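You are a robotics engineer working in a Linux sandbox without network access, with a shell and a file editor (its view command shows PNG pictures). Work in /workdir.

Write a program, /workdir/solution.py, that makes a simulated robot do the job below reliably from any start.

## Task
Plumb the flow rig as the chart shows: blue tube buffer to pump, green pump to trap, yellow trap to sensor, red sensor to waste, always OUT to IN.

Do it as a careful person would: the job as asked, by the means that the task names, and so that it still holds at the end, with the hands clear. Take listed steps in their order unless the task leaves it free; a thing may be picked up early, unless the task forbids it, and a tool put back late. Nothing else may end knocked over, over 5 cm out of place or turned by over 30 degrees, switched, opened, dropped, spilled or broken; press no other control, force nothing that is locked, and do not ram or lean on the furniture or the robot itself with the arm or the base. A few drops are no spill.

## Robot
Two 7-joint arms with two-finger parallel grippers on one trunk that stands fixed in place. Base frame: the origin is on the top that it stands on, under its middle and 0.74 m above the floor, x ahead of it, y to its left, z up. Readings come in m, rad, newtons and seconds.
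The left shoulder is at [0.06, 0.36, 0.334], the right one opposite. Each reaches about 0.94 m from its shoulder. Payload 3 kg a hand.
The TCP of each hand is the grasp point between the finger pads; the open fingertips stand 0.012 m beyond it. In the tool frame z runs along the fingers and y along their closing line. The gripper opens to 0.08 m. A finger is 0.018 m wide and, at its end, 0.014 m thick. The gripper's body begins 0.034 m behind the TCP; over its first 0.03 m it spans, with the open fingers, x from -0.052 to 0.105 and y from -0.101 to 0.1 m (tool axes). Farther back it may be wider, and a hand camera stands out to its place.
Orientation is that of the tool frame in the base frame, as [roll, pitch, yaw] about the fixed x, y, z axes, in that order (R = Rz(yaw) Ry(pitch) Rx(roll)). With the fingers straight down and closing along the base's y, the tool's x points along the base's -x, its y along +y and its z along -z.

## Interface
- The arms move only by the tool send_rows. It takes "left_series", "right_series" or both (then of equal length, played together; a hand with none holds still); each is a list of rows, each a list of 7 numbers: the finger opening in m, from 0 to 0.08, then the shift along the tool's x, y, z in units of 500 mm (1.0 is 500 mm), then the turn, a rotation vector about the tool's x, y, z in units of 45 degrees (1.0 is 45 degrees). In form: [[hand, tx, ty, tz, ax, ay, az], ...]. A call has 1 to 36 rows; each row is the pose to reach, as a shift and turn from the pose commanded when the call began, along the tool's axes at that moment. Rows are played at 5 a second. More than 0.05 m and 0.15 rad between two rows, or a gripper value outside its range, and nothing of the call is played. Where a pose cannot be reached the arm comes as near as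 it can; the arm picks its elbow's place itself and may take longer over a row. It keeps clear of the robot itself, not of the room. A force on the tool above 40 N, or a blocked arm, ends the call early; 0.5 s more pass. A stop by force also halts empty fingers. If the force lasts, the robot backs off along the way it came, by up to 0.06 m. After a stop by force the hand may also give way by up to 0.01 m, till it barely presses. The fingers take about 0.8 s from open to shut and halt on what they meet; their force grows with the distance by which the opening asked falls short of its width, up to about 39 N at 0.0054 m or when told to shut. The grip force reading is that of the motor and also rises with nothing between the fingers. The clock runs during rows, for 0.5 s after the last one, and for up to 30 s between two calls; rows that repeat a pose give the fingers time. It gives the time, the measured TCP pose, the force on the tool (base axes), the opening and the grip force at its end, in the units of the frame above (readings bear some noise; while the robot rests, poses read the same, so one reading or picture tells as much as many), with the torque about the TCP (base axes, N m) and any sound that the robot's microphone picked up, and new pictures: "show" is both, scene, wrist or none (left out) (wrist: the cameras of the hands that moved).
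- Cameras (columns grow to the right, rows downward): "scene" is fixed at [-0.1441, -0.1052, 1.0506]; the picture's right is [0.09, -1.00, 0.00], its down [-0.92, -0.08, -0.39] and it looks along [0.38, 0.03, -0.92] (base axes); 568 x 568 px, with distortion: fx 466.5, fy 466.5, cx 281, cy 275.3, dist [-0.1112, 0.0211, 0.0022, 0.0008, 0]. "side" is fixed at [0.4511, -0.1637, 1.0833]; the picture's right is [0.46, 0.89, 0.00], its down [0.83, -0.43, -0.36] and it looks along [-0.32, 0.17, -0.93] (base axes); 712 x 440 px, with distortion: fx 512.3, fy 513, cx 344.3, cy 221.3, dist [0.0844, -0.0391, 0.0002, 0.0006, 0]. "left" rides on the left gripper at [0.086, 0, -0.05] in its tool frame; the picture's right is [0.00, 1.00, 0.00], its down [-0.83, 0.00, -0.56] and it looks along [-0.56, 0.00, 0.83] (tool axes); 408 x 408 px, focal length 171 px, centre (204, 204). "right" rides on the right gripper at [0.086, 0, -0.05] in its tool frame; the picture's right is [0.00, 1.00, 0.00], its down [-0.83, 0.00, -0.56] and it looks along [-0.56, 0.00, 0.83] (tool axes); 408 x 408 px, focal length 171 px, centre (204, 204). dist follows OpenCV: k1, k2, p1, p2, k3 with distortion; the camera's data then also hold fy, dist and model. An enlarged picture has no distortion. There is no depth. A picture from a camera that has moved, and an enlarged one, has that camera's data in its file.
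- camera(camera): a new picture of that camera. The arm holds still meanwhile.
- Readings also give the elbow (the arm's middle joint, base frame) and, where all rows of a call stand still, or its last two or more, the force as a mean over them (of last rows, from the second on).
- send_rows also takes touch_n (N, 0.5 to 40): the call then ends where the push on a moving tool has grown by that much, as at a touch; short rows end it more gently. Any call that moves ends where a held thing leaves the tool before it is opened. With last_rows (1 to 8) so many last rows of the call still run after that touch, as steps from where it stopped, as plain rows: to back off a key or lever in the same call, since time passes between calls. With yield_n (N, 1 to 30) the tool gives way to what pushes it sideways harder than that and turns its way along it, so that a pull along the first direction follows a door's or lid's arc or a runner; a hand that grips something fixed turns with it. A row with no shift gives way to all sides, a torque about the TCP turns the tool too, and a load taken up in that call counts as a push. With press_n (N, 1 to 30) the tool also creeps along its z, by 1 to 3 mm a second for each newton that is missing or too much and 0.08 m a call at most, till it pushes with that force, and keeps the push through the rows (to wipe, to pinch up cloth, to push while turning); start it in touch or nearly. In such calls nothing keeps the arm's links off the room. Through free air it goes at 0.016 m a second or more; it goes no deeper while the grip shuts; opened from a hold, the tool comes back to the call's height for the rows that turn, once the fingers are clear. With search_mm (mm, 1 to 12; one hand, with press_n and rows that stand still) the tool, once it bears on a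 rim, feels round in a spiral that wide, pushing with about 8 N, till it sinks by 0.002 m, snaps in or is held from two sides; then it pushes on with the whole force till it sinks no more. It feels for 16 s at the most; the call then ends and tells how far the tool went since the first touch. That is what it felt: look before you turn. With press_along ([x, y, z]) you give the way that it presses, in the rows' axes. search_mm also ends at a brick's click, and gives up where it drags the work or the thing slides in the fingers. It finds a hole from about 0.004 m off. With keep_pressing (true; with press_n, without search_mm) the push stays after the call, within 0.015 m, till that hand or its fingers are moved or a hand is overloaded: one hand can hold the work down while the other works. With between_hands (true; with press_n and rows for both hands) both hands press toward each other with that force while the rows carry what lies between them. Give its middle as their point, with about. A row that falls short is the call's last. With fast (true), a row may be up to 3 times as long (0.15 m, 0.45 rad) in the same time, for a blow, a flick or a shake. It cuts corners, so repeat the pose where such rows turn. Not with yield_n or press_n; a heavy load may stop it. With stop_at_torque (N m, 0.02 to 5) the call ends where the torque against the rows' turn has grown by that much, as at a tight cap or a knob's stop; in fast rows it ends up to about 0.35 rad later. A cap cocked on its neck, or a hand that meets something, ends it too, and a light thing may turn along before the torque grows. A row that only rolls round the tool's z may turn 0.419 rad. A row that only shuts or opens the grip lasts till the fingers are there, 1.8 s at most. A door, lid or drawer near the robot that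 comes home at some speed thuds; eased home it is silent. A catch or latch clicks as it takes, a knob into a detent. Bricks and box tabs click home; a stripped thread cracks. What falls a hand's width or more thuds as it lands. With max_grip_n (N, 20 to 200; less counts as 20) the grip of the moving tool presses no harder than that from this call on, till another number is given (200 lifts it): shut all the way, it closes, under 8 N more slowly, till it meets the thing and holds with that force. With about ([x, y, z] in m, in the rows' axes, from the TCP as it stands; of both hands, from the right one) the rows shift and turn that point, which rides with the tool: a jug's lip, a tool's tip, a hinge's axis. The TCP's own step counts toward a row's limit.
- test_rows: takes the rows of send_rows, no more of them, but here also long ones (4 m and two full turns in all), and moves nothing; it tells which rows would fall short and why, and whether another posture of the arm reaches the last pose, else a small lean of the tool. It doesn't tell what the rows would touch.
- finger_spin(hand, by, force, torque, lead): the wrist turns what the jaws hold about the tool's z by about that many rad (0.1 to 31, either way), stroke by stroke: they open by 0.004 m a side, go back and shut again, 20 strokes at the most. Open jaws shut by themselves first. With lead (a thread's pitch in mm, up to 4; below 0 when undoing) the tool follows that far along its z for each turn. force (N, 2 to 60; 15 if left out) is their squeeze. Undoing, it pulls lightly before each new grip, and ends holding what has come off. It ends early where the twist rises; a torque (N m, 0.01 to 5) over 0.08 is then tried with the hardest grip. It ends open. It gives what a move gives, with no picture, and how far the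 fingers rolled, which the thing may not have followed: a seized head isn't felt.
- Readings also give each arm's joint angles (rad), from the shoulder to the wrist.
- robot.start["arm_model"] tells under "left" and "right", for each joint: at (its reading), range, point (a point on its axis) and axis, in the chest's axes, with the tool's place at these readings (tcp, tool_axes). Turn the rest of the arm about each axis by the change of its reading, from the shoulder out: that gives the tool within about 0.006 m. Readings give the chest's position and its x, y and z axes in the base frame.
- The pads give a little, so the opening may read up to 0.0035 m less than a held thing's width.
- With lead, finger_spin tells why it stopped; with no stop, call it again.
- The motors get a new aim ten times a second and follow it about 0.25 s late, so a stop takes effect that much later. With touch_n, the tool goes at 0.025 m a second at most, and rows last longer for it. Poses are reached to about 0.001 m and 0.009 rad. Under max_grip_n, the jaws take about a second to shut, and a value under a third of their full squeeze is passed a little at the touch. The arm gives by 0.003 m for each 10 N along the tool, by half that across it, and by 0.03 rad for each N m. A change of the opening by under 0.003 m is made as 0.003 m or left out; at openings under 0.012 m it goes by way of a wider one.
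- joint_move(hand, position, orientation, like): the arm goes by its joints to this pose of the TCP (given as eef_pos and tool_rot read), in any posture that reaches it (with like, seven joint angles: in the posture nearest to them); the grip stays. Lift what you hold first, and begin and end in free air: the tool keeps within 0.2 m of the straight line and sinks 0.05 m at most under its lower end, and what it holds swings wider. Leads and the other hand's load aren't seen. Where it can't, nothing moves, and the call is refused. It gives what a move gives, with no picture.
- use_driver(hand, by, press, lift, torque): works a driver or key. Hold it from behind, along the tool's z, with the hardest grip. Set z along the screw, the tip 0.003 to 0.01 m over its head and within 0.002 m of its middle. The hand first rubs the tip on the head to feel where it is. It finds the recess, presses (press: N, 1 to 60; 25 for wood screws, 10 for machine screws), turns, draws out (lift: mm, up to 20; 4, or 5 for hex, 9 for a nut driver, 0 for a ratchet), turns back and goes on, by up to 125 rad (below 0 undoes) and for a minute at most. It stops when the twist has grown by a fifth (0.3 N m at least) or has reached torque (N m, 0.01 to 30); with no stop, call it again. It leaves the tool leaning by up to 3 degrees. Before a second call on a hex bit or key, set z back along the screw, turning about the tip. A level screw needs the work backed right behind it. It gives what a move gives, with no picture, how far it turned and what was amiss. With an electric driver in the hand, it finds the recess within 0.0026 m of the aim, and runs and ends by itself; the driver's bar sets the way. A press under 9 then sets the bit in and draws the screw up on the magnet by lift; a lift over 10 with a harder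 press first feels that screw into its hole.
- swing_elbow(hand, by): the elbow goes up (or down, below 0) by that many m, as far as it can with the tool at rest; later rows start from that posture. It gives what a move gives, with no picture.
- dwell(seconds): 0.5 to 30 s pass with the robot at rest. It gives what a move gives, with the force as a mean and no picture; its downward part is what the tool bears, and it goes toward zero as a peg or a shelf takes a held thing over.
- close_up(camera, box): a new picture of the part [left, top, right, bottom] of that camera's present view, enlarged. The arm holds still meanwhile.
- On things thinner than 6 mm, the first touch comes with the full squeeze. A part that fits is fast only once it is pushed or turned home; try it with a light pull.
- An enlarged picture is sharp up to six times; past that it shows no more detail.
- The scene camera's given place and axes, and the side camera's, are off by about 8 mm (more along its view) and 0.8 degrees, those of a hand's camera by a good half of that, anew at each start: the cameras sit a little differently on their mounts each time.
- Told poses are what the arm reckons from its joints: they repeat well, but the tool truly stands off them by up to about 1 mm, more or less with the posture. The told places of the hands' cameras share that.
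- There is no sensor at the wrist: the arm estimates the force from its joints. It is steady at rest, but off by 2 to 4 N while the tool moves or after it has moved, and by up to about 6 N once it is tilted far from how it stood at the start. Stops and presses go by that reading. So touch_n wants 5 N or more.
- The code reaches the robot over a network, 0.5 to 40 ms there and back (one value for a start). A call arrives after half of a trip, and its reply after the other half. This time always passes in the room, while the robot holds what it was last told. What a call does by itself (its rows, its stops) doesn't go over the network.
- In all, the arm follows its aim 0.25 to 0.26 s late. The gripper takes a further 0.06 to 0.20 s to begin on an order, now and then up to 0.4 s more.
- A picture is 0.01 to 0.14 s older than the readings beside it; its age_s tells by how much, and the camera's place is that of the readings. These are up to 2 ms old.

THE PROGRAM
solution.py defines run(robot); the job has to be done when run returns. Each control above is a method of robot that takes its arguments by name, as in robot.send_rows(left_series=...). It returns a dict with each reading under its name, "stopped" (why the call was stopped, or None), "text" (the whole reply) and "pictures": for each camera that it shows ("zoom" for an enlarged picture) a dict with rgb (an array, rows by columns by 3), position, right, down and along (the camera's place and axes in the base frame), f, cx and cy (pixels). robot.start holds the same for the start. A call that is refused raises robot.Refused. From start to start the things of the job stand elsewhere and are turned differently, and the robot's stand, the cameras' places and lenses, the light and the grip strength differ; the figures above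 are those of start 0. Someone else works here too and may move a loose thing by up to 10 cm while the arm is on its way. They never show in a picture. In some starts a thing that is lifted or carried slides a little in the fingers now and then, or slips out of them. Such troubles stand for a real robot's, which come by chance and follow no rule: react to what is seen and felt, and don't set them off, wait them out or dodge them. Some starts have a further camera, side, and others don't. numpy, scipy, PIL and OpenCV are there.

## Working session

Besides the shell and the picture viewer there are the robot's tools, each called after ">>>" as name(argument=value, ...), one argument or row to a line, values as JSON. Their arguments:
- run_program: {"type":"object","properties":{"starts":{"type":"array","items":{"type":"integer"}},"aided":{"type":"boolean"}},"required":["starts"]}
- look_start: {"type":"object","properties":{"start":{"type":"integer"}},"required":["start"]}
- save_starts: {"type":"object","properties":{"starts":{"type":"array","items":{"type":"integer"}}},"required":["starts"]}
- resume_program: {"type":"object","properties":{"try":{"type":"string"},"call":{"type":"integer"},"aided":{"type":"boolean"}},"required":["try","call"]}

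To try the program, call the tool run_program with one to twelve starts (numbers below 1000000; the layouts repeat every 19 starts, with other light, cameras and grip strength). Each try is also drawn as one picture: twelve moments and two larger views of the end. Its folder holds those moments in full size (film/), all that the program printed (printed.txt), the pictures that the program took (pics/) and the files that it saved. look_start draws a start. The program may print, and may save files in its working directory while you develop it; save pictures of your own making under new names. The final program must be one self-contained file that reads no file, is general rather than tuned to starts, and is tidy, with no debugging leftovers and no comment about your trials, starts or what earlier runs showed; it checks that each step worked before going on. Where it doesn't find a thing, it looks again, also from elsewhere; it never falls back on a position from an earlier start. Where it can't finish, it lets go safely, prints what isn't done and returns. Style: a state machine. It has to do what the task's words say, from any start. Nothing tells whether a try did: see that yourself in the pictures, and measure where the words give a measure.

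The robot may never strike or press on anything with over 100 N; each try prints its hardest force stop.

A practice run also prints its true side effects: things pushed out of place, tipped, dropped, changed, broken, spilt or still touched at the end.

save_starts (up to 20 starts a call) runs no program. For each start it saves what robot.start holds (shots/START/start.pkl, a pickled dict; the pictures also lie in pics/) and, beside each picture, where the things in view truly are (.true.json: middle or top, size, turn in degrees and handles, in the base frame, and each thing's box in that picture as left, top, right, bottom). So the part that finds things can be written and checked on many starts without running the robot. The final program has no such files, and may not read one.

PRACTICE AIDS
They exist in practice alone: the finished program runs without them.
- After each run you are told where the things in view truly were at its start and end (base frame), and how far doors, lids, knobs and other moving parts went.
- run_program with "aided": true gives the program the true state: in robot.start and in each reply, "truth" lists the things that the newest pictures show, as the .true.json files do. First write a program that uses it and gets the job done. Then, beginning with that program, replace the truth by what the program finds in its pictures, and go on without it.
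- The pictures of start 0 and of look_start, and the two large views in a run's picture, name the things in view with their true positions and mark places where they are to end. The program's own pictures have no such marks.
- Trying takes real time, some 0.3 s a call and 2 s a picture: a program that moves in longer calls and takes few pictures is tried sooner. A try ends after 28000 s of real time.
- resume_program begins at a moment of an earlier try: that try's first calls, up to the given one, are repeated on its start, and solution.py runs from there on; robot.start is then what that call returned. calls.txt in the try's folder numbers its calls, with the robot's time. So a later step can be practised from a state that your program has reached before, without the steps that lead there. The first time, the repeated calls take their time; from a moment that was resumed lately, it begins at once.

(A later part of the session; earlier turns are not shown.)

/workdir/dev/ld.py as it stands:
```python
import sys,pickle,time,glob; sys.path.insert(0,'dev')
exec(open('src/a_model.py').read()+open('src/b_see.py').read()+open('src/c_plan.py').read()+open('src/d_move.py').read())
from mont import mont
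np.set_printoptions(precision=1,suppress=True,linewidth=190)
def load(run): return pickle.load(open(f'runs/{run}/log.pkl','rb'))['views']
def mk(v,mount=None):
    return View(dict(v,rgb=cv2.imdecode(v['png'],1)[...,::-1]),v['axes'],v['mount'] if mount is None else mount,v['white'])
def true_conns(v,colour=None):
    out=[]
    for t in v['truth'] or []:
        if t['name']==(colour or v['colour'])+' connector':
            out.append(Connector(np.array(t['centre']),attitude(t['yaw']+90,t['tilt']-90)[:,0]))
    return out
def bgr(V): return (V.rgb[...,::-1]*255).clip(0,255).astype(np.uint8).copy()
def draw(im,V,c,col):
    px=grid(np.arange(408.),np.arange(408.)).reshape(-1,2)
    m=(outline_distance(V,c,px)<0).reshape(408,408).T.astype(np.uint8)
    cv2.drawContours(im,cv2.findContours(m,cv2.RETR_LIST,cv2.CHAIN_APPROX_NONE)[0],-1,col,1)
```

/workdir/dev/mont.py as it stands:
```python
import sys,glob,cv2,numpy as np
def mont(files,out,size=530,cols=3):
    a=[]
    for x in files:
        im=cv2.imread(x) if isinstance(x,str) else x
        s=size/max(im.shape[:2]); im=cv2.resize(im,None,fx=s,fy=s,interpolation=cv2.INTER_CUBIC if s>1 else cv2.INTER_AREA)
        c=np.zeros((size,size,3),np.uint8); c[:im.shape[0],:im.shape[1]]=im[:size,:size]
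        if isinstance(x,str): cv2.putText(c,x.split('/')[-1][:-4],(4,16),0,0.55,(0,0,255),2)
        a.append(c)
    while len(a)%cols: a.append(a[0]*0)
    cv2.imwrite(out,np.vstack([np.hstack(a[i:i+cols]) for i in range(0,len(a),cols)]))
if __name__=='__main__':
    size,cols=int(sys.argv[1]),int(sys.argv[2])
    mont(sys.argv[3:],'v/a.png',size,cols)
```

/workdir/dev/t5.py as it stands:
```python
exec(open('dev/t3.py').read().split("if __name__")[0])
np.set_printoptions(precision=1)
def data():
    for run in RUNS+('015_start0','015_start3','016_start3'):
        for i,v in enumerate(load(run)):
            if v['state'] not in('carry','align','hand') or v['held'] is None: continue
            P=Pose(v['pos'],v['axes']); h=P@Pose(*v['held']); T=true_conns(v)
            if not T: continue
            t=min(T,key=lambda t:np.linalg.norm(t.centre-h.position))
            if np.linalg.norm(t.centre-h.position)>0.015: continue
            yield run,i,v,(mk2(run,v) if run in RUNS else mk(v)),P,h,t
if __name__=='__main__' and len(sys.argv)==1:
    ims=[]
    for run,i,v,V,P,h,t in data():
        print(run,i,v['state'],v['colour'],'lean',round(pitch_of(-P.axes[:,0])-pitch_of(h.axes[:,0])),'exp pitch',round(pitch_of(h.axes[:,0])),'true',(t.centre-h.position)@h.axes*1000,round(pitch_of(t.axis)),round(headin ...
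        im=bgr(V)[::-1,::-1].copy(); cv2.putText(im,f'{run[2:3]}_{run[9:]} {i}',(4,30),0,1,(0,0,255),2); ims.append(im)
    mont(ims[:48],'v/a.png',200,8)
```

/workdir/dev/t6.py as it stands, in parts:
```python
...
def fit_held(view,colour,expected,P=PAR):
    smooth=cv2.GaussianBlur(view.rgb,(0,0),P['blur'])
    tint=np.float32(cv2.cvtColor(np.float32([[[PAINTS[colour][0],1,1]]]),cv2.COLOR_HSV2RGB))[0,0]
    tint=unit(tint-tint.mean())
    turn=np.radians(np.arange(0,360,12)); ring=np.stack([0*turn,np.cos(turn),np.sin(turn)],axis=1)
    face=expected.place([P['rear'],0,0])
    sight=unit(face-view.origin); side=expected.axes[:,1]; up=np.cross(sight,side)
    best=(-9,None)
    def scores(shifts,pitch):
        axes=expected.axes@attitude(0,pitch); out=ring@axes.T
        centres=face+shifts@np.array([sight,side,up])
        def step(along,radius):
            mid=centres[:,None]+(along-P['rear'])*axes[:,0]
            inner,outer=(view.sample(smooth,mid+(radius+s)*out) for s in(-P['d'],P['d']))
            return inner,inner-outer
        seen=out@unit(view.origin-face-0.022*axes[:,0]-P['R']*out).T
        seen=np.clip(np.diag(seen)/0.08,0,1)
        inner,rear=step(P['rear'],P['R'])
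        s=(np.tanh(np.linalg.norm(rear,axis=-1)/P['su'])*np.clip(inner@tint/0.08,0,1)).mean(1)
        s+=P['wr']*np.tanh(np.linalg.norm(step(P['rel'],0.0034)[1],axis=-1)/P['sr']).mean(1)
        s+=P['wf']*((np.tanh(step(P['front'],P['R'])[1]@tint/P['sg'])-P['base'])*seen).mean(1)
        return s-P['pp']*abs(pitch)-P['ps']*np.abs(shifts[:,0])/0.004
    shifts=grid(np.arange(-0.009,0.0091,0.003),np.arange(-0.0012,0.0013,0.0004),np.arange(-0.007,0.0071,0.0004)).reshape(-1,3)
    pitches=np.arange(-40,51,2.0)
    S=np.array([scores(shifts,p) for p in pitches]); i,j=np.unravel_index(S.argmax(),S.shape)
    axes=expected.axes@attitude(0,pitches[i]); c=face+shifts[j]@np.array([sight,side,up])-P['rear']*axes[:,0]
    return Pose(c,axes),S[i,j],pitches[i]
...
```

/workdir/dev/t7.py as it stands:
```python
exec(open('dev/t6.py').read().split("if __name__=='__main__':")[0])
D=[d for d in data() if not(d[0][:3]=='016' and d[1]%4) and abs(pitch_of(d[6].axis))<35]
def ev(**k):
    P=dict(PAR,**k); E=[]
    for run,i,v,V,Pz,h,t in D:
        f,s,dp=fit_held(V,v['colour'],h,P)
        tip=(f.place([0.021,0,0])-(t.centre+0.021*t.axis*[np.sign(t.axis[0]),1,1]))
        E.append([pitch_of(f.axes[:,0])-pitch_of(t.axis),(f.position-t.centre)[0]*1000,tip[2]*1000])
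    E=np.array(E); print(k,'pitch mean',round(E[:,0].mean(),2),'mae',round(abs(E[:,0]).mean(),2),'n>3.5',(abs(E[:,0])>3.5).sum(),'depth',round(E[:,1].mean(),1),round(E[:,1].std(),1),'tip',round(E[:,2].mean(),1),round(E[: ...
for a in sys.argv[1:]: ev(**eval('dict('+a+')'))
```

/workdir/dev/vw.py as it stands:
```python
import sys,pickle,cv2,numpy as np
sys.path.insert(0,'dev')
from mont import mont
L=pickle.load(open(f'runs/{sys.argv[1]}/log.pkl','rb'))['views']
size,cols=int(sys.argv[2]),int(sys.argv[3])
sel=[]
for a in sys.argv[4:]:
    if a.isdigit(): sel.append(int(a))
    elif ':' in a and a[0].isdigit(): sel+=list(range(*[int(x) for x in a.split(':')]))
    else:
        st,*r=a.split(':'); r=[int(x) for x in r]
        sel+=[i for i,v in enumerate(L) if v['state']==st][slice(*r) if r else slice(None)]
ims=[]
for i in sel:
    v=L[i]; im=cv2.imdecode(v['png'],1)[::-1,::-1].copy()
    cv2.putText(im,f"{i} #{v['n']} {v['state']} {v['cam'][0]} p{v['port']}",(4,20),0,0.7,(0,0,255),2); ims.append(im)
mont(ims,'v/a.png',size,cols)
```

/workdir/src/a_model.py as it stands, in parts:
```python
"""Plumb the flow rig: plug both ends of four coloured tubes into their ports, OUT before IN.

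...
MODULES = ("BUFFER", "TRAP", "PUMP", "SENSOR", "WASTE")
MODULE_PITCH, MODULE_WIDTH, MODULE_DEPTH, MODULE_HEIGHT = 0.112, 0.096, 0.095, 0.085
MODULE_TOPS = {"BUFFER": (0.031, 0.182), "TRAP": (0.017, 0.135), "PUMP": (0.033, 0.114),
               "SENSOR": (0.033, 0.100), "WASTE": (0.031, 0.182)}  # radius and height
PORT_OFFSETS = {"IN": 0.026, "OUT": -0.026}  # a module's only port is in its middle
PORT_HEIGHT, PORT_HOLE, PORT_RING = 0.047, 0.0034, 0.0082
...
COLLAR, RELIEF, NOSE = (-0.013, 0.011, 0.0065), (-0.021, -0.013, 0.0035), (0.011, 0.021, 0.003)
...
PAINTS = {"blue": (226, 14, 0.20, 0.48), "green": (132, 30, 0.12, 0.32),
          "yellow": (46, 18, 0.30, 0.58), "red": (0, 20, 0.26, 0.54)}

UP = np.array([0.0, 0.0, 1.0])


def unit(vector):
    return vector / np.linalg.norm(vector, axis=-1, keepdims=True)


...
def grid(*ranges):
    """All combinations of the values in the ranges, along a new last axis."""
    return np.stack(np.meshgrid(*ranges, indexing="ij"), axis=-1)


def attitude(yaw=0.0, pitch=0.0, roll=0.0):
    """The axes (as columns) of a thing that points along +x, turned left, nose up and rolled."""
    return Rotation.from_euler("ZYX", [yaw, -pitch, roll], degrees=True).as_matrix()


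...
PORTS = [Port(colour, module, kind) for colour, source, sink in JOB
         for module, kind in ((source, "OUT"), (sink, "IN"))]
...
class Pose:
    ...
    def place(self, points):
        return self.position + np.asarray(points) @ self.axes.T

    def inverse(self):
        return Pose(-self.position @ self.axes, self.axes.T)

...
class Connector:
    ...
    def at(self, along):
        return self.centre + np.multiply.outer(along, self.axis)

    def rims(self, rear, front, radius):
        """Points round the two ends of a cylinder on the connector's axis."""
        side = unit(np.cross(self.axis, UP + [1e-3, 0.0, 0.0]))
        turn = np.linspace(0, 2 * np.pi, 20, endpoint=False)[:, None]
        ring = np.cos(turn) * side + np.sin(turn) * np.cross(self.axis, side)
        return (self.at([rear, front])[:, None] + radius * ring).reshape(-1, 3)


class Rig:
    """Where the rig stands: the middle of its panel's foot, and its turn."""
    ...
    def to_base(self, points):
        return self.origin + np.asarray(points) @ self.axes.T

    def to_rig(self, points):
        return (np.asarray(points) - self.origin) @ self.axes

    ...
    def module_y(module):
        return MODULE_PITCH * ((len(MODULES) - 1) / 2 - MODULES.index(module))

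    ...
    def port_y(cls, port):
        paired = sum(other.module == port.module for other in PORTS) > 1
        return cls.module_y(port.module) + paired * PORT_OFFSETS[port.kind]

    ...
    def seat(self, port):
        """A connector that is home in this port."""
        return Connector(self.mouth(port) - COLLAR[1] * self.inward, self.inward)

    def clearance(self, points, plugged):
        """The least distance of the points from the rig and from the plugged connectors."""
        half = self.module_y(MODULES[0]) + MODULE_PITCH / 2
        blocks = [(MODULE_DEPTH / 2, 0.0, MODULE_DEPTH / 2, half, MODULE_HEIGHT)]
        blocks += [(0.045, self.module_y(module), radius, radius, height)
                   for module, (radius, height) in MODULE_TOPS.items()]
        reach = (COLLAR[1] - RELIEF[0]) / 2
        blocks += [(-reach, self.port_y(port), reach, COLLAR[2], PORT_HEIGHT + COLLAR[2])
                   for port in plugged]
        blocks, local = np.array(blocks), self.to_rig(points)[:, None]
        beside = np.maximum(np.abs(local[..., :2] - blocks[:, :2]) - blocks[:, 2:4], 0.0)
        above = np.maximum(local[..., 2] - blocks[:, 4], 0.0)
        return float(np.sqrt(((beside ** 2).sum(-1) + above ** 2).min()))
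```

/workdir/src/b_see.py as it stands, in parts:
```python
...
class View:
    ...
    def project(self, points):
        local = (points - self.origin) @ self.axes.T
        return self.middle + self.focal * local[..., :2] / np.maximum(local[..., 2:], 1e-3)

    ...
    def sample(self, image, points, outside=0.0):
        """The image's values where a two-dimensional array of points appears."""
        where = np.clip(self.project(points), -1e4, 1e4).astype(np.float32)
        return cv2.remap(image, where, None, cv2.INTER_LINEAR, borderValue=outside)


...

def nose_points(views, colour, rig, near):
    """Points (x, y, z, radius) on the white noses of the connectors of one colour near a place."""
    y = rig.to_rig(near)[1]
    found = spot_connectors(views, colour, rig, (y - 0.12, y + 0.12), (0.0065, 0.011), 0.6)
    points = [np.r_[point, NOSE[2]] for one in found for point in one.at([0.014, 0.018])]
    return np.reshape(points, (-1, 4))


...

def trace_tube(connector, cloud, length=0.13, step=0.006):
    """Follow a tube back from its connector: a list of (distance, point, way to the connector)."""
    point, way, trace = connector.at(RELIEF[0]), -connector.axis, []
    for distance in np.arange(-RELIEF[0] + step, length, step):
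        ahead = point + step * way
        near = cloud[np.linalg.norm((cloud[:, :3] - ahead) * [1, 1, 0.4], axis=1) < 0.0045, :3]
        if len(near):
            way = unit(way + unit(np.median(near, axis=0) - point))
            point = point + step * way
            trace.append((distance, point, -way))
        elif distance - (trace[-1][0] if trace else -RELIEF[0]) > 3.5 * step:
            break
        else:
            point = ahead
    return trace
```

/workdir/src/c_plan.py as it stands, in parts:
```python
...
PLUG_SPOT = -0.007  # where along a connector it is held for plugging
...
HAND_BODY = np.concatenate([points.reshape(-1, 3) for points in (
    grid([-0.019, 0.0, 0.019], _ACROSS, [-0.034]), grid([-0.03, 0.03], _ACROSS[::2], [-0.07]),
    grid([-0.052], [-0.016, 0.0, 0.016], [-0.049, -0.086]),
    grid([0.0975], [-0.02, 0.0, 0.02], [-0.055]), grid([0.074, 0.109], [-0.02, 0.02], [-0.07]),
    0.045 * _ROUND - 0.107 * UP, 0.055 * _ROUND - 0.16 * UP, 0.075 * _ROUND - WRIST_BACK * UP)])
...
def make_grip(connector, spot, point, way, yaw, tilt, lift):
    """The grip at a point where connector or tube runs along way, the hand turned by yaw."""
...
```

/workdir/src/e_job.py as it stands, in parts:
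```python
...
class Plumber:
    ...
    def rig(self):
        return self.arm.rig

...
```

```bash
cd /workdir && export OMP_NUM_THREADS=1; B="R=0.0062,base=0.7,d=0.0004"; python3 dev/t7.py "R=0.0062,base=0.5,d=0.0004" "R=0.0062,base=0.6,d=0.0003,blur=1.2" "$B,ps=0.05,su=0.08" "$B,sg=0.03" "$B,wr=0.6" "$B,pp=0.004" > /tmp/o1 & python3 dev/t7.py "R=0.0062,base=0.5,d=0.0003,blur=1.0,ps=0.05" "R=0.0062,base=0.5,d=0.0003,blur=2,ps=0.05" "R=0.0063,base=0.55,d=0.0004,ps=0.05,su=0.08" "R=0.0062,base=0.55,d=0.0004,ps=0.05,su=0.08,sg=0.06"  "R=0.0062,base=0.55,d=0.0004,ps=0.05,su=0.08,wr=1.5" "R=0.0062,base=0.55,d=0.0004,ps=0.08,su=0.08,front=0.011,rear=-0.0125" > /tmp/o2; wait; cat /tmp/o1 /tmp/o2
```

```text
{'R': 0.0062, 'base': 0.5, 'd': 0.0004} pitch mean 1.19 mae 1.6 n>3.5 13 depth 1.5 2.5 tip 0.7 1.3
{'R': 0.0062, 'base': 0.6, 'd': 0.0003, 'blur': 1.2} pitch mean 0.73 mae 1.6 n>3.5 13 depth 1.3 2.5 tip 0.5 1.4
{'R': 0.0062, 'base': 0.7, 'd': 0.0004, 'ps': 0.05, 'su': 0.08} pitch mean 0.3 mae 1.65 n>3.5 10 depth 0.2 1.7 tip 0.5 1.9
{'R': 0.0062, 'base': 0.7, 'd': 0.0004, 'sg': 0.03} pitch mean 0.73 mae 1.52 n>3.5 11 depth 1.2 2.1 tip 0.6 1.5
{'R': 0.0062, 'base': 0.7, 'd': 0.0004, 'wr': 0.6} pitch mean 0.83 mae 1.62 n>3.5 11 depth 1.1 2.0 tip 0.7 1.7
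{'R': 0.0062, 'base': 0.7, 'd': 0.0004, 'pp': 0.004} pitch mean 0.87 mae 1.61 n>3.5 11 depth 1.2 2.1 tip 0.7 1.7
{'R': 0.0062, 'base': 0.5, 'd': 0.0003, 'blur': 1.0, 'ps': 0.05} pitch mean 0.58 mae 1.28 n>3.5 10 depth 1.0 2.2 tip 0.6 1.3
{'R': 0.0062, 'base': 0.5, 'd': 0.0003, 'blur': 2, 'ps': 0.05} pitch mean 0.55 mae 1.32 n>3.5 9 depth 0.7 1.8 tip 0.6 1.5
{'R': 0.0063, 'base': 0.55, 'd': 0.0004, 'ps': 0.05, 'su': 0.08} pitch mean 0.69 mae 1.36 n>3.5 8 depth 1.1 2.0 tip 0.5 1.5
{'R': 0.0062, 'base': 0.55, 'd': 0.0004, 'ps': 0.05, 'su': 0.08, 'sg': 0.06} pitch mean 0.58 mae 1.57 n>3.5 10 depth 0.5 1.8 tip 0.6 1.7
{'R': 0.0062, 'base': 0.55, 'd': 0.0004, 'ps': 0.05, 'su': 0.08, 'wr': 1.5} pitch mean 0.58 mae 1.39 n>3.5 9 depth 0.6 1.8 tip 0.6 1.5
{'R': 0.0062, 'base': 0.55, 'd': 0.0004, 'ps': 0.08, 'su': 0.08, 'front': 0.011, 'rear': -0.0125} pitch mean 0.48 mae 1.44 n>3.5 8 depth 0.3 1.5 tip 0.6 1.7
```

```bash
cd /workdir && sed -i 's/np.arange(-0.007,0.0071,0.0004)/np.arange(-0.010,0.0101,0.0004)/' dev/t6.py && python3 dev/t6.py R=0.0063 base=0.55 d=0.0003 ps=0.05 su=0.06 blur=1.5 | grep -E "\*\*\*|median"
```

```text
30 27 gre true [-7.9  0.8  0.6] -2 fit [-6.2  0.4 -1.5] -8 s 1.64 ***
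30 28 gre true [-7.2  0.5  0.5] -3 fit [-6.1  0.  -1.1] -8 s 1.68 ***
30 50 yel true [ 0.1  0.6 -0.3] 0 fit [ 5.5 -0.  -2. ] 4 s 1.94 ***
32 55 gre true [-0.4 -0.4  2.2] -13 fit [7.  0.4 3.9] -4 s 1.49 ***
32 56 gre true [-2.  -0.1  2.1] -24 fit [1.  0.4 3.8] -12 s 1.57 ***
32 175 yel true [-0.9 -0.1  4.1] -9 fit [ 1.  -0.   4.7] -2 s 1.61 ***
32 176 yel true [-0.6  0.3  3.5] -8 fit [4.  0.8 4.5] 0 s 1.68 ***
32 187 yel true [ 1.5 -0.2  1.9] -9 fit [0.8 0.8 3.5] -4 s 1.62 ***
32 188 yel true [1.2 0.1 1.7] -9 fit [3.9 0.8 4.1] -2 s 1.66 ***
33 200 yel true [-6.7 -0.4 -7.1] -66 fit [0.7 0.8 1.8] -16 s 1.42 ***
50 22 blu true [-4.2  0.5 -1. ] 40 fit [ 0.7 -0.  -0.7] 22 s 1.71 ***
median abs 0.7266889140439581 median 7.546026183363106e-15 n>3.5 11 59 0.9615588188171387
```

```bash
cd /workdir && python3 dev/vw.py 015_start3 500 3 0 3 4 5 8 10; python3 - <<'E'
import pickle
L=pickle.load(open('/workdir/runs/015_start3/log.pkl','rb'))['views']
for t in L[0]['truth']: print({k:v for k,v in t.items() if k!='box'})
E
```

```text
{'name': 'yellow tube', 'centre': [0.054, 0.146, 0.005], 'corners': [[0.145, 0.123, 0.008], [0.133, 0.17, 0.008], [-0.011, 0.162, 0.002], [-0.011, 0.124, 0.003]], 'top_z': 0.008}
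{'name': 'yellow connector', 'centre': [0.151, 0.167, 0.007], 'size': [0.013, 0.013, 0.042], 'yaw': -99.0, 'tilt': 87, 'foot_top_z': [-0.001, 0.015]}
{'name': 'yellow connector', 'centre': [0.164, 0.122, 0.007], 'size': [0.013, 0.013, 0.042], 'yaw': -92.0, 'tilt': 88, 'foot_top_z': [-0.001, 0.015]}
{'name': 'red tube', 'centre': [0.124, 0.156, 0.003], 'corners': [[0.212, 0.154, 0.007], [0.2, 0.203, 0.007], [0.056, 0.158, 0.002], [0.064, 0.121, 0.002]], 'top_z': 0.007}
{'name': 'red connector', 'centre': [0.218, 0.208, 0.007], 'size': [0.013, 0.013, 0.042], 'yaw': -74.0, 'tilt': 90, 'foot_top_z': [0.0, 0.013]}
{'name': 'red connector', 'centre': [0.23, 0.159, 0.007], 'size': [0.013, 0.013, 0.042], 'yaw': -75.0, 'tilt': 90, 'foot_top_z': [0.0, 0.013]}
{'name': 'blue tube', 'centre': [0.139, -0.094, 0.003], 'corners': [[0.227, -0.084, 0.007], [0.208, -0.038, 0.007], [0.069, -0.106, 0.002], [0.086, -0.137, 0.002]], 'top_z': 0.007}
{'name': 'blue connector', 'centre': [0.225, -0.03, 0.007], 'size': [0.013, 0.013, 0.042], 'yaw': -67.0, 'tilt': 90, 'foot_top_z': [0.0, 0.013]}
{'name': 'blue connector', 'centre': [0.244, -0.076, 0.007], 'size': [0.013, 0.013, 0.042], 'yaw': -67.0, 'tilt': 90, 'foot_top_z': [0.0, 0.013]}
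{'name': 'green tube', 'centre': [0.085, -0.156, 0.004], 'corners': [[0.173, -0.145, 0.007], [0.153, -0.099, 0.007], [0.016, -0.165, 0.004], [0.032, -0.199, 0.002]], 'top_z': 0.007}
{'name': 'green connector', 'centre': [0.17, -0.092, 0.007], 'size': [0.013, 0.013, 0.042], 'yaw': -67.0, 'tilt': 89, 'foot_top_z': [-0.001, 0.014]}
{'name': 'green connector', 'centre': [0.19, -0.138, 0.007], 'size': [0.013, 0.013, 0.042], 'yaw': -66.0, 'tilt': 90, 'foot_top_z': [0.0, 0.013]}
{'name': 'plumbing chart', 'centre': [0.511, 0.031, 0.133], 'size': [0.42, 0.193, 0.265], 'yaw': -93.0, 'tilt': 0, 'foot_top_z': [0.0, 0.265]}
```

View /workdir/v/a.png

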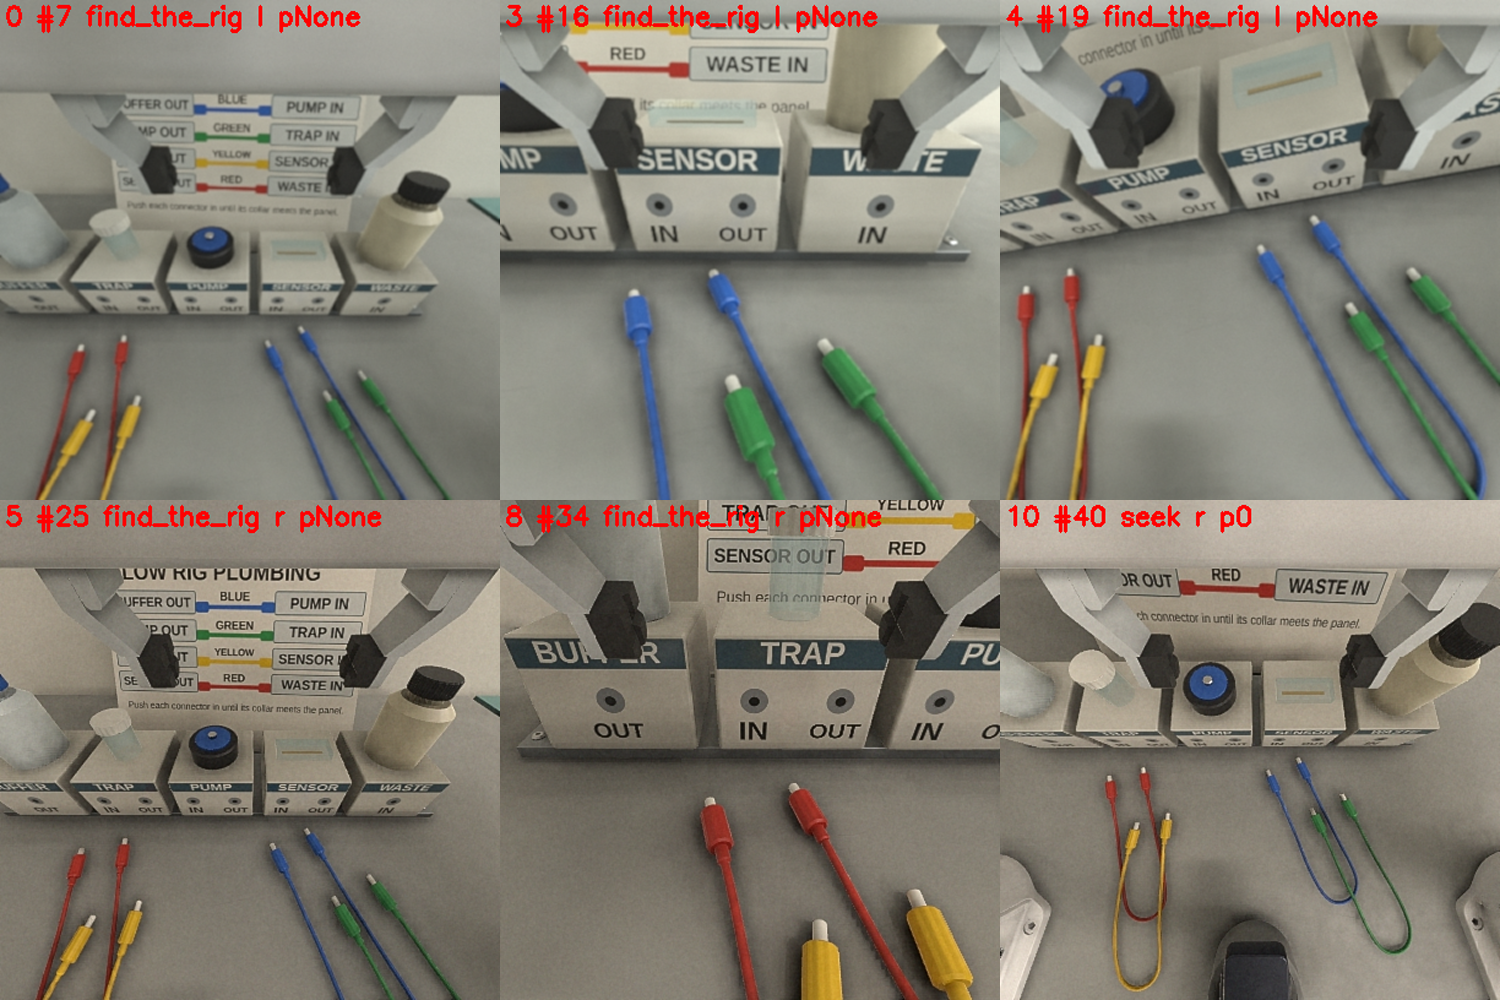

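```bash
cd /workdir && cat > /tmp/o.py <<'E'
exec(open('dev/ld.py').read())
L=load('015_start3')
cal={v['cam']:(v['mount'],v['rig']) for v in L if v['state']=='survey'}
tops={'PUMP':[(0.030,0.085),(0.030,0.105),(0.022,0.109)],'TRAP':[(0.015,0.085),(0.017,0.125),(0.017,0.135)],'WASTE':[(0.031,0.085),(0.031,0.15),(0.02,0.182)],'BUFFER':[(0.031,0.085),(0.031,0.15),(0.015,0.182)]}
ims=[]
idx=[i for i,v in enumerate(L) if v['cam']=='right' and v['state'] in('find_the_rig','seek')][:7]
for i in idx[:6]:
    v=L[i]; m,r=cal['right']; V=mk(v,m); rig=Rig(*r); k=3
    im=cv2.resize(bgr(V),None,fx=k,fy=k,interpolation=cv2.INTER_CUBIC)
    for mod,cs in tops.items():
        for rad,z in cs:
            t=np.linspace(0,2*np.pi,40)
            P=rig.to_base(np.stack([0.045+rad*np.cos(t),Rig.module_y(mod)+rad*np.sin(t),z+0*t],1))
            for p in (V.project(P)+0.5)*k: cv2.circle(im,(int(p[0]),int(p[1])),1,(255,0,255),-1)
    im=im[::-1,::-1]; ims.append(im[:700].copy())
cv2.imwrite('v/a.png',np.vstack([np.hstack([ims[0],ims[2]])[:,:1800],np.hstack([ims[4],ims[5]])[:,:1800]]) if 0 else cv2.resize(np.vstack([np.hstack([ims[0],ims[1]]),np.hstack([ims[2],ims[5]])]),None,fx=0.8,fy=0.8))
E
python3 /tmp/o.py
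```

```text
(no output)
```

View /workdir/v/a.png

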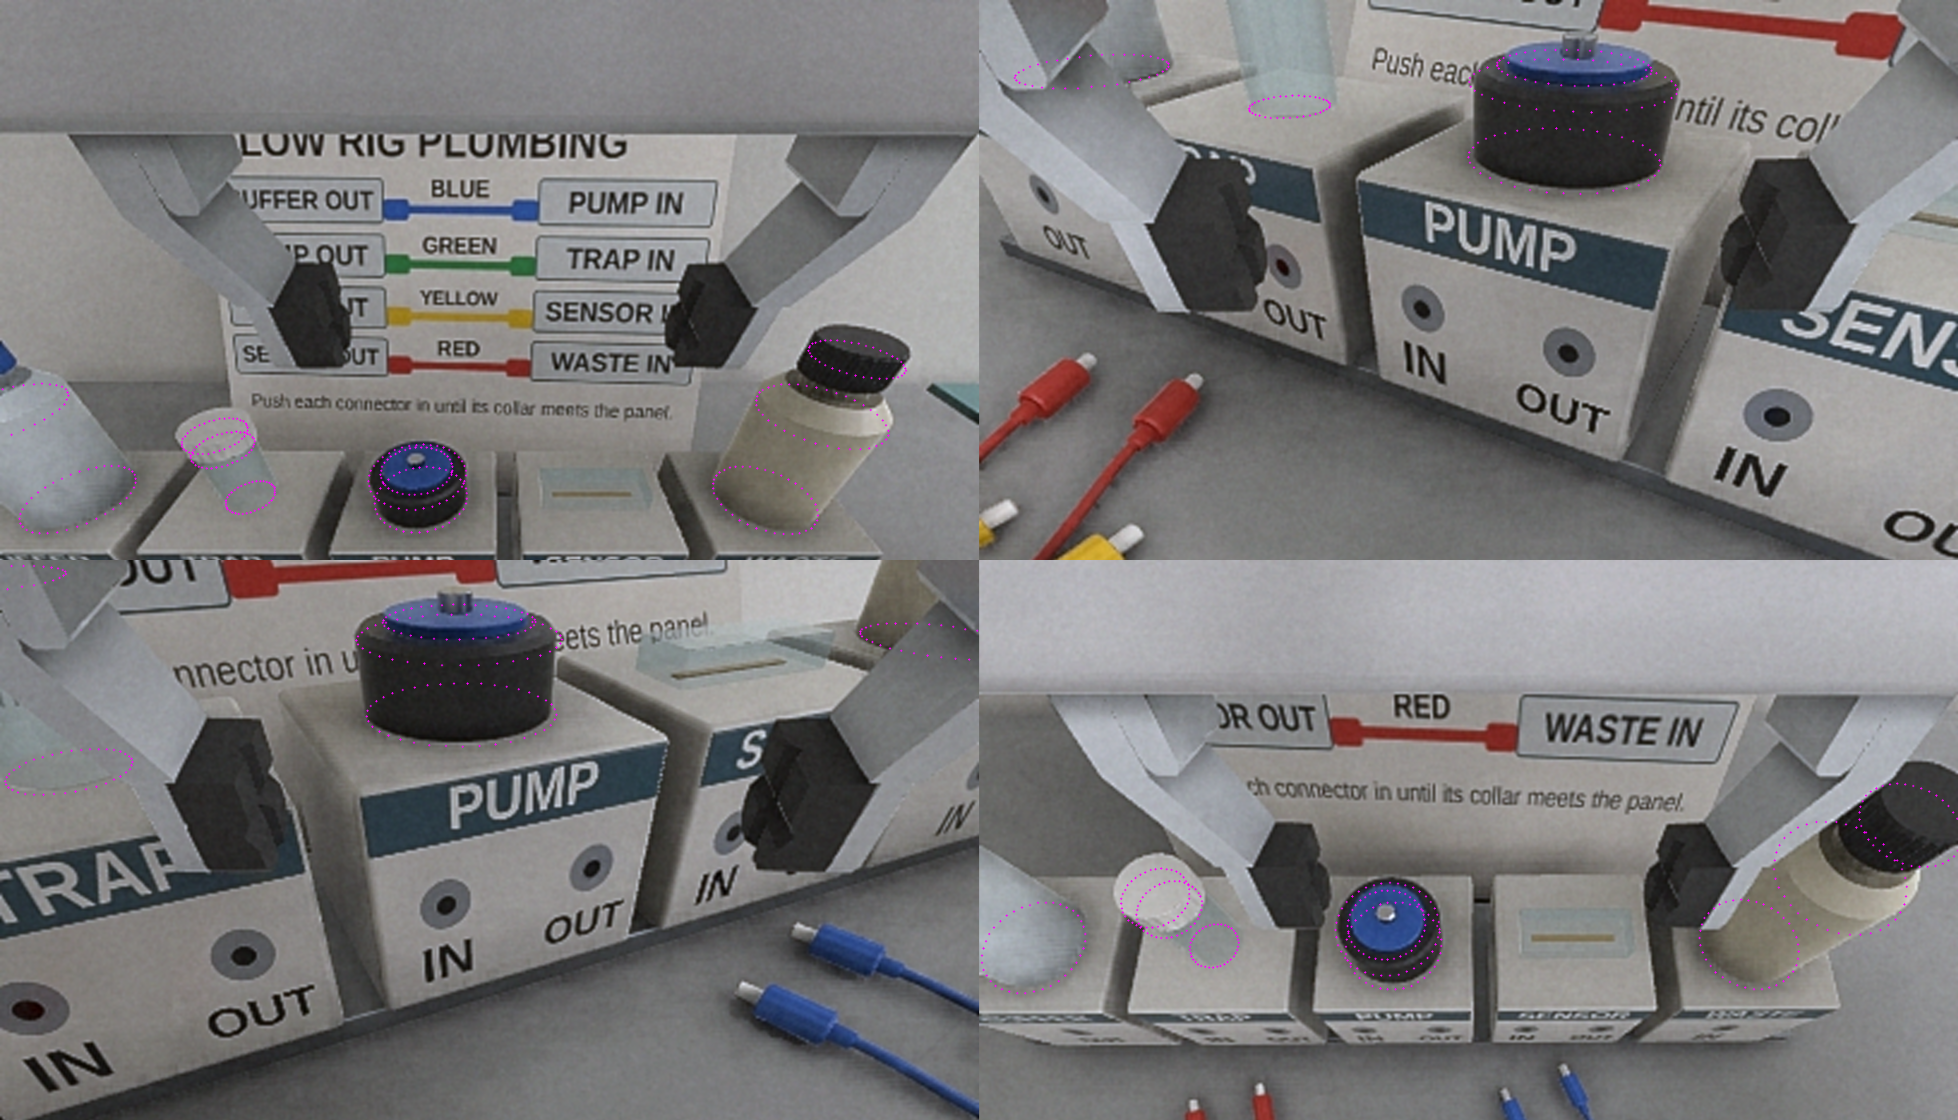

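```bash
cd /workdir && cp -r src src_015 && python3 - <<'E'
import re
def sub(f,a,b):
    s=open(f).read(); assert s.count(a)==1,(f,a,s.count(a)); open(f,'w').write(s.replace(a,b))
A='src/a_model.py'
sub(A,'''"""Plumb the flow rig: plug both ends of four coloured tubes into their ports, OUT before IN.''','''"""Plumb the flow rig: join each module's OUT to the next one's IN with the tube of its colour.''')
sub(A,'''MODULE_TOPS = {"BUFFER": (0.031, 0.182), "TRAP": (0.017, 0.135), "PUMP": (0.033, 0.114),
               "SENSOR": (0.033, 0.100), "WASTE": (0.031, 0.182)}  # radius and height''','''MODULE_TOPS = {"BUFFER": (0.031, 0.19), "TRAP": (0.0185, 0.14), "PUMP": (0.031, 0.11),
               "SENSOR": (0.036, 0.098), "WASTE": (0.031, 0.19)}  # radius and height''')
s=open(A).read()
i=s.index('        half = self.module_y(MODULES[0]) + MODULE_PITCH / 2')
s=s[:i]+'''        half = self.module_y(MODULES[0]) + MODULE_PITCH / 2
        reach = (COLLAR[1] - RELIEF[0]) / 2
        # Upright blocks: middle x and y, half length and width, a radius round that, and height.
        blocks = [(MODULE_DEPTH / 2, 0.0, MODULE_DEPTH / 2, half, 0.0, MODULE_HEIGHT)]
        blocks += [(0.046, self.module_y(module), 0.0, 0.0, radius, height)
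                   for module, (radius, height) in MODULE_TOPS.items()]
        blocks += [(-reach, self.port_y(port), reach, COLLAR[2], 0.0, PORT_HEIGHT + COLLAR[2])
                   for port in plugged]
        blocks, local = np.array(blocks), self.to_rig(points)[:, None]
        beside = np.maximum(np.abs(local[..., :2] - blocks[:, :2]) - blocks[:, 2:4], 0.0)
        beside = np.maximum(np.linalg.norm(beside, axis=-1) - blocks[:, 4], 0.0)
        return float(np.hypot(beside, np.maximum(local[..., 2] - blocks[:, 5], 0.0)).min())


'''
open(A,'w').write(s)
B='src/b_see.py'
sub(B,'''def nose_points(''','''def measure_held(view, colour, expected):
    """The pose of a connector between the fingers, seen from behind; None if it doesn't show.

    Slid and pitched versions of the expected pose are scored by the edges at its three rims."""
    smooth = cv2.GaussianBlur(view.rgb, (0, 0), 1.5)
    tint = cv2.cvtColor(np.float32([[[PAINTS[colour][0], 1, 1]]]), cv2.COLOR_HSV2RGB)[0, 0]
    tint = unit(tint - tint.mean())
    rear, front, radius = COLLAR[0] + 0.001, COLLAR[1] - 0.0005, COLLAR[2] - 0.0002  # chamfered
    face, side = expected.place([rear, 0.0, 0.0]), expected.axes[:, 1]
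    sight = unit(face - view.origin)
    slides = grid(np.linspace(-0.009, 0.009, 7), np.linspace(-0.0012, 0.0012, 7),
                  np.linspace(-0.01, 0.01, 51)).reshape(-1, 3)
    faces = face + slides @ np.array([sight, side, np.cross(sight, side)])
    best, found = 1.35, None
    for pitch in range(-40, 51, 2):
        axes = expected.axes @ attitude(0.0, pitch)
        outward = CIRCLE @ axes[:, 1:].T

        def edge(along, size):
            """The colours just inside a rim, and their step to those just outside."""
            middles = faces[:, None] + (along - rear) * axes[:, 0]
            inside, outside = (view.sample(smooth, middles + (size + offset) * outward)
                               for offset in (-0.0003, 0.0003))
            return inside, inside - outside

        inside, step = edge(rear, radius)
        score = np.tanh(np.linalg.norm(step, axis=2) / 0.06) * np.clip(inside @ tint / 0.08, 0, 1)
        step = edge(RELIEF[0] + 0.0007, RELIEF[2] - 0.0001)[1]
        score += np.tanh(np.linalg.norm(step, axis=2) / 0.03)
        to_camera = unit(view.origin - face - (front - rear) * axes[:, 0] - radius * outward)
        in_sight = np.clip((to_camera * outward).sum(axis=1) / 0.08, 0, 1)
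        score += 1.5 * in_sight * (np.tanh(edge(front, radius)[1] @ tint / 0.04) - 0.55)
        score = score.mean(axis=1) - 0.002 * abs(pitch) - 12.5 * np.abs(slides[:, 0])
        if score.max() > best:
            best, found = score.max(), Pose(faces[score.argmax()] - rear * axes[:, 0], axes)
    return found


def nose_points(''')
sub(A,'''UP = np.array([0.0, 0.0, 1.0])
''','''UP = np.array([0.0, 0.0, 1.0])
CIRCLE = np.array([[np.cos(turn), np.sin(turn)] for turn in np.radians(np.arange(0, 360, 12))])
''')
sub(A,'''        turn = np.linspace(0, 2 * np.pi, 20, endpoint=False)[:, None]
        ring = np.cos(turn) * side + np.sin(turn) * np.cross(self.axis, side)
''','''        ring = CIRCLE @ np.array([side, np.cross(self.axis, side)])
''')
sub(B,'def trace_tube(connector, cloud, length=0.13, step=0.006):','def trace_tube(connector, cloud, length=0.15, step=0.006):')
E
cat > /tmp/l.py <<'E'
exec(open('dev/ld.py').read())
rig=Rig(0.28,0,0,0)
for port in PORTS:
    out=[]
    for lean in range(-8,32,2):
        c=Connector(np.array([0.2,0,0.0065]),np.array([1.,0,0]))
        g=make_grip(c,PLUG_SPOT,c.at(PLUG_SPOT),c.axis,0,lean,0.009)
        home=Pose(rig.seat(port).centre,rig.axes)@g.held.inverse()
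        out.append(f'{lean}:{rig.clearance(home.place(HAND_BODY),())*1000:.0f}')
    print(port,' '.join(out))
E
python3 /tmp/l.py
```

```text
blue tube in BUFFER OUT -8:0 -6:0 -4:0 -2:0 0:0 2:0 4:0 6:0 8:0 10:0 12:0 14:0 16:0 18:0 20:1 22:3 24:5 26:8 28:10 30:12
blue tube in PUMP IN -8:0 -6:0 -4:0 -2:0 0:0 2:0 4:0 6:0 8:2 10:3 12:5 14:6 16:7 18:9 20:10 22:12 24:14 26:16 28:18 30:20
green tube in PUMP OUT -8:0 -6:0 -4:0 -2:0 0:0 2:0 4:0 6:0 8:2 10:3 12:5 14:6 16:7 18:9 20:10 22:12 24:14 26:16 28:18 30:20
green tube in TRAP IN -8:0 -6:0 -4:0 -2:0 0:0 2:0 4:0 6:2 8:3 10:5 12:7 14:9 16:11 18:13 20:15 22:16 24:17 26:19 28:20 30:21
yellow tube in TRAP OUT -8:0 -6:0 -4:0 -2:0 0:0 2:0 4:0 6:2 8:3 10:5 12:7 14:9 16:11 18:13 20:15 22:16 24:17 26:19 28:20 30:21
yellow tube in SENSOR IN -8:0 -6:1 -4:3 -2:4 0:5 2:6 4:6 6:7 8:8 10:9 12:10 14:12 16:13 18:14 20:15 22:16 24:17 26:19 28:20 30:21
red tube in SENSOR OUT -8:0 -6:0 -4:0 -2:1 0:4 2:6 4:6 6:7 8:8 10:9 12:10 14:12 16:13 18:14 20:15 22:16 24:17 26:19 28:20 30:21
red tube in WASTE IN -8:0 -6:0 -4:0 -2:0 0:0 2:0 4:0 6:0 8:0 10:0 12:0 14:0 16:0 18:0 20:1 22:3 24:5 26:8 28:10 30:12
```

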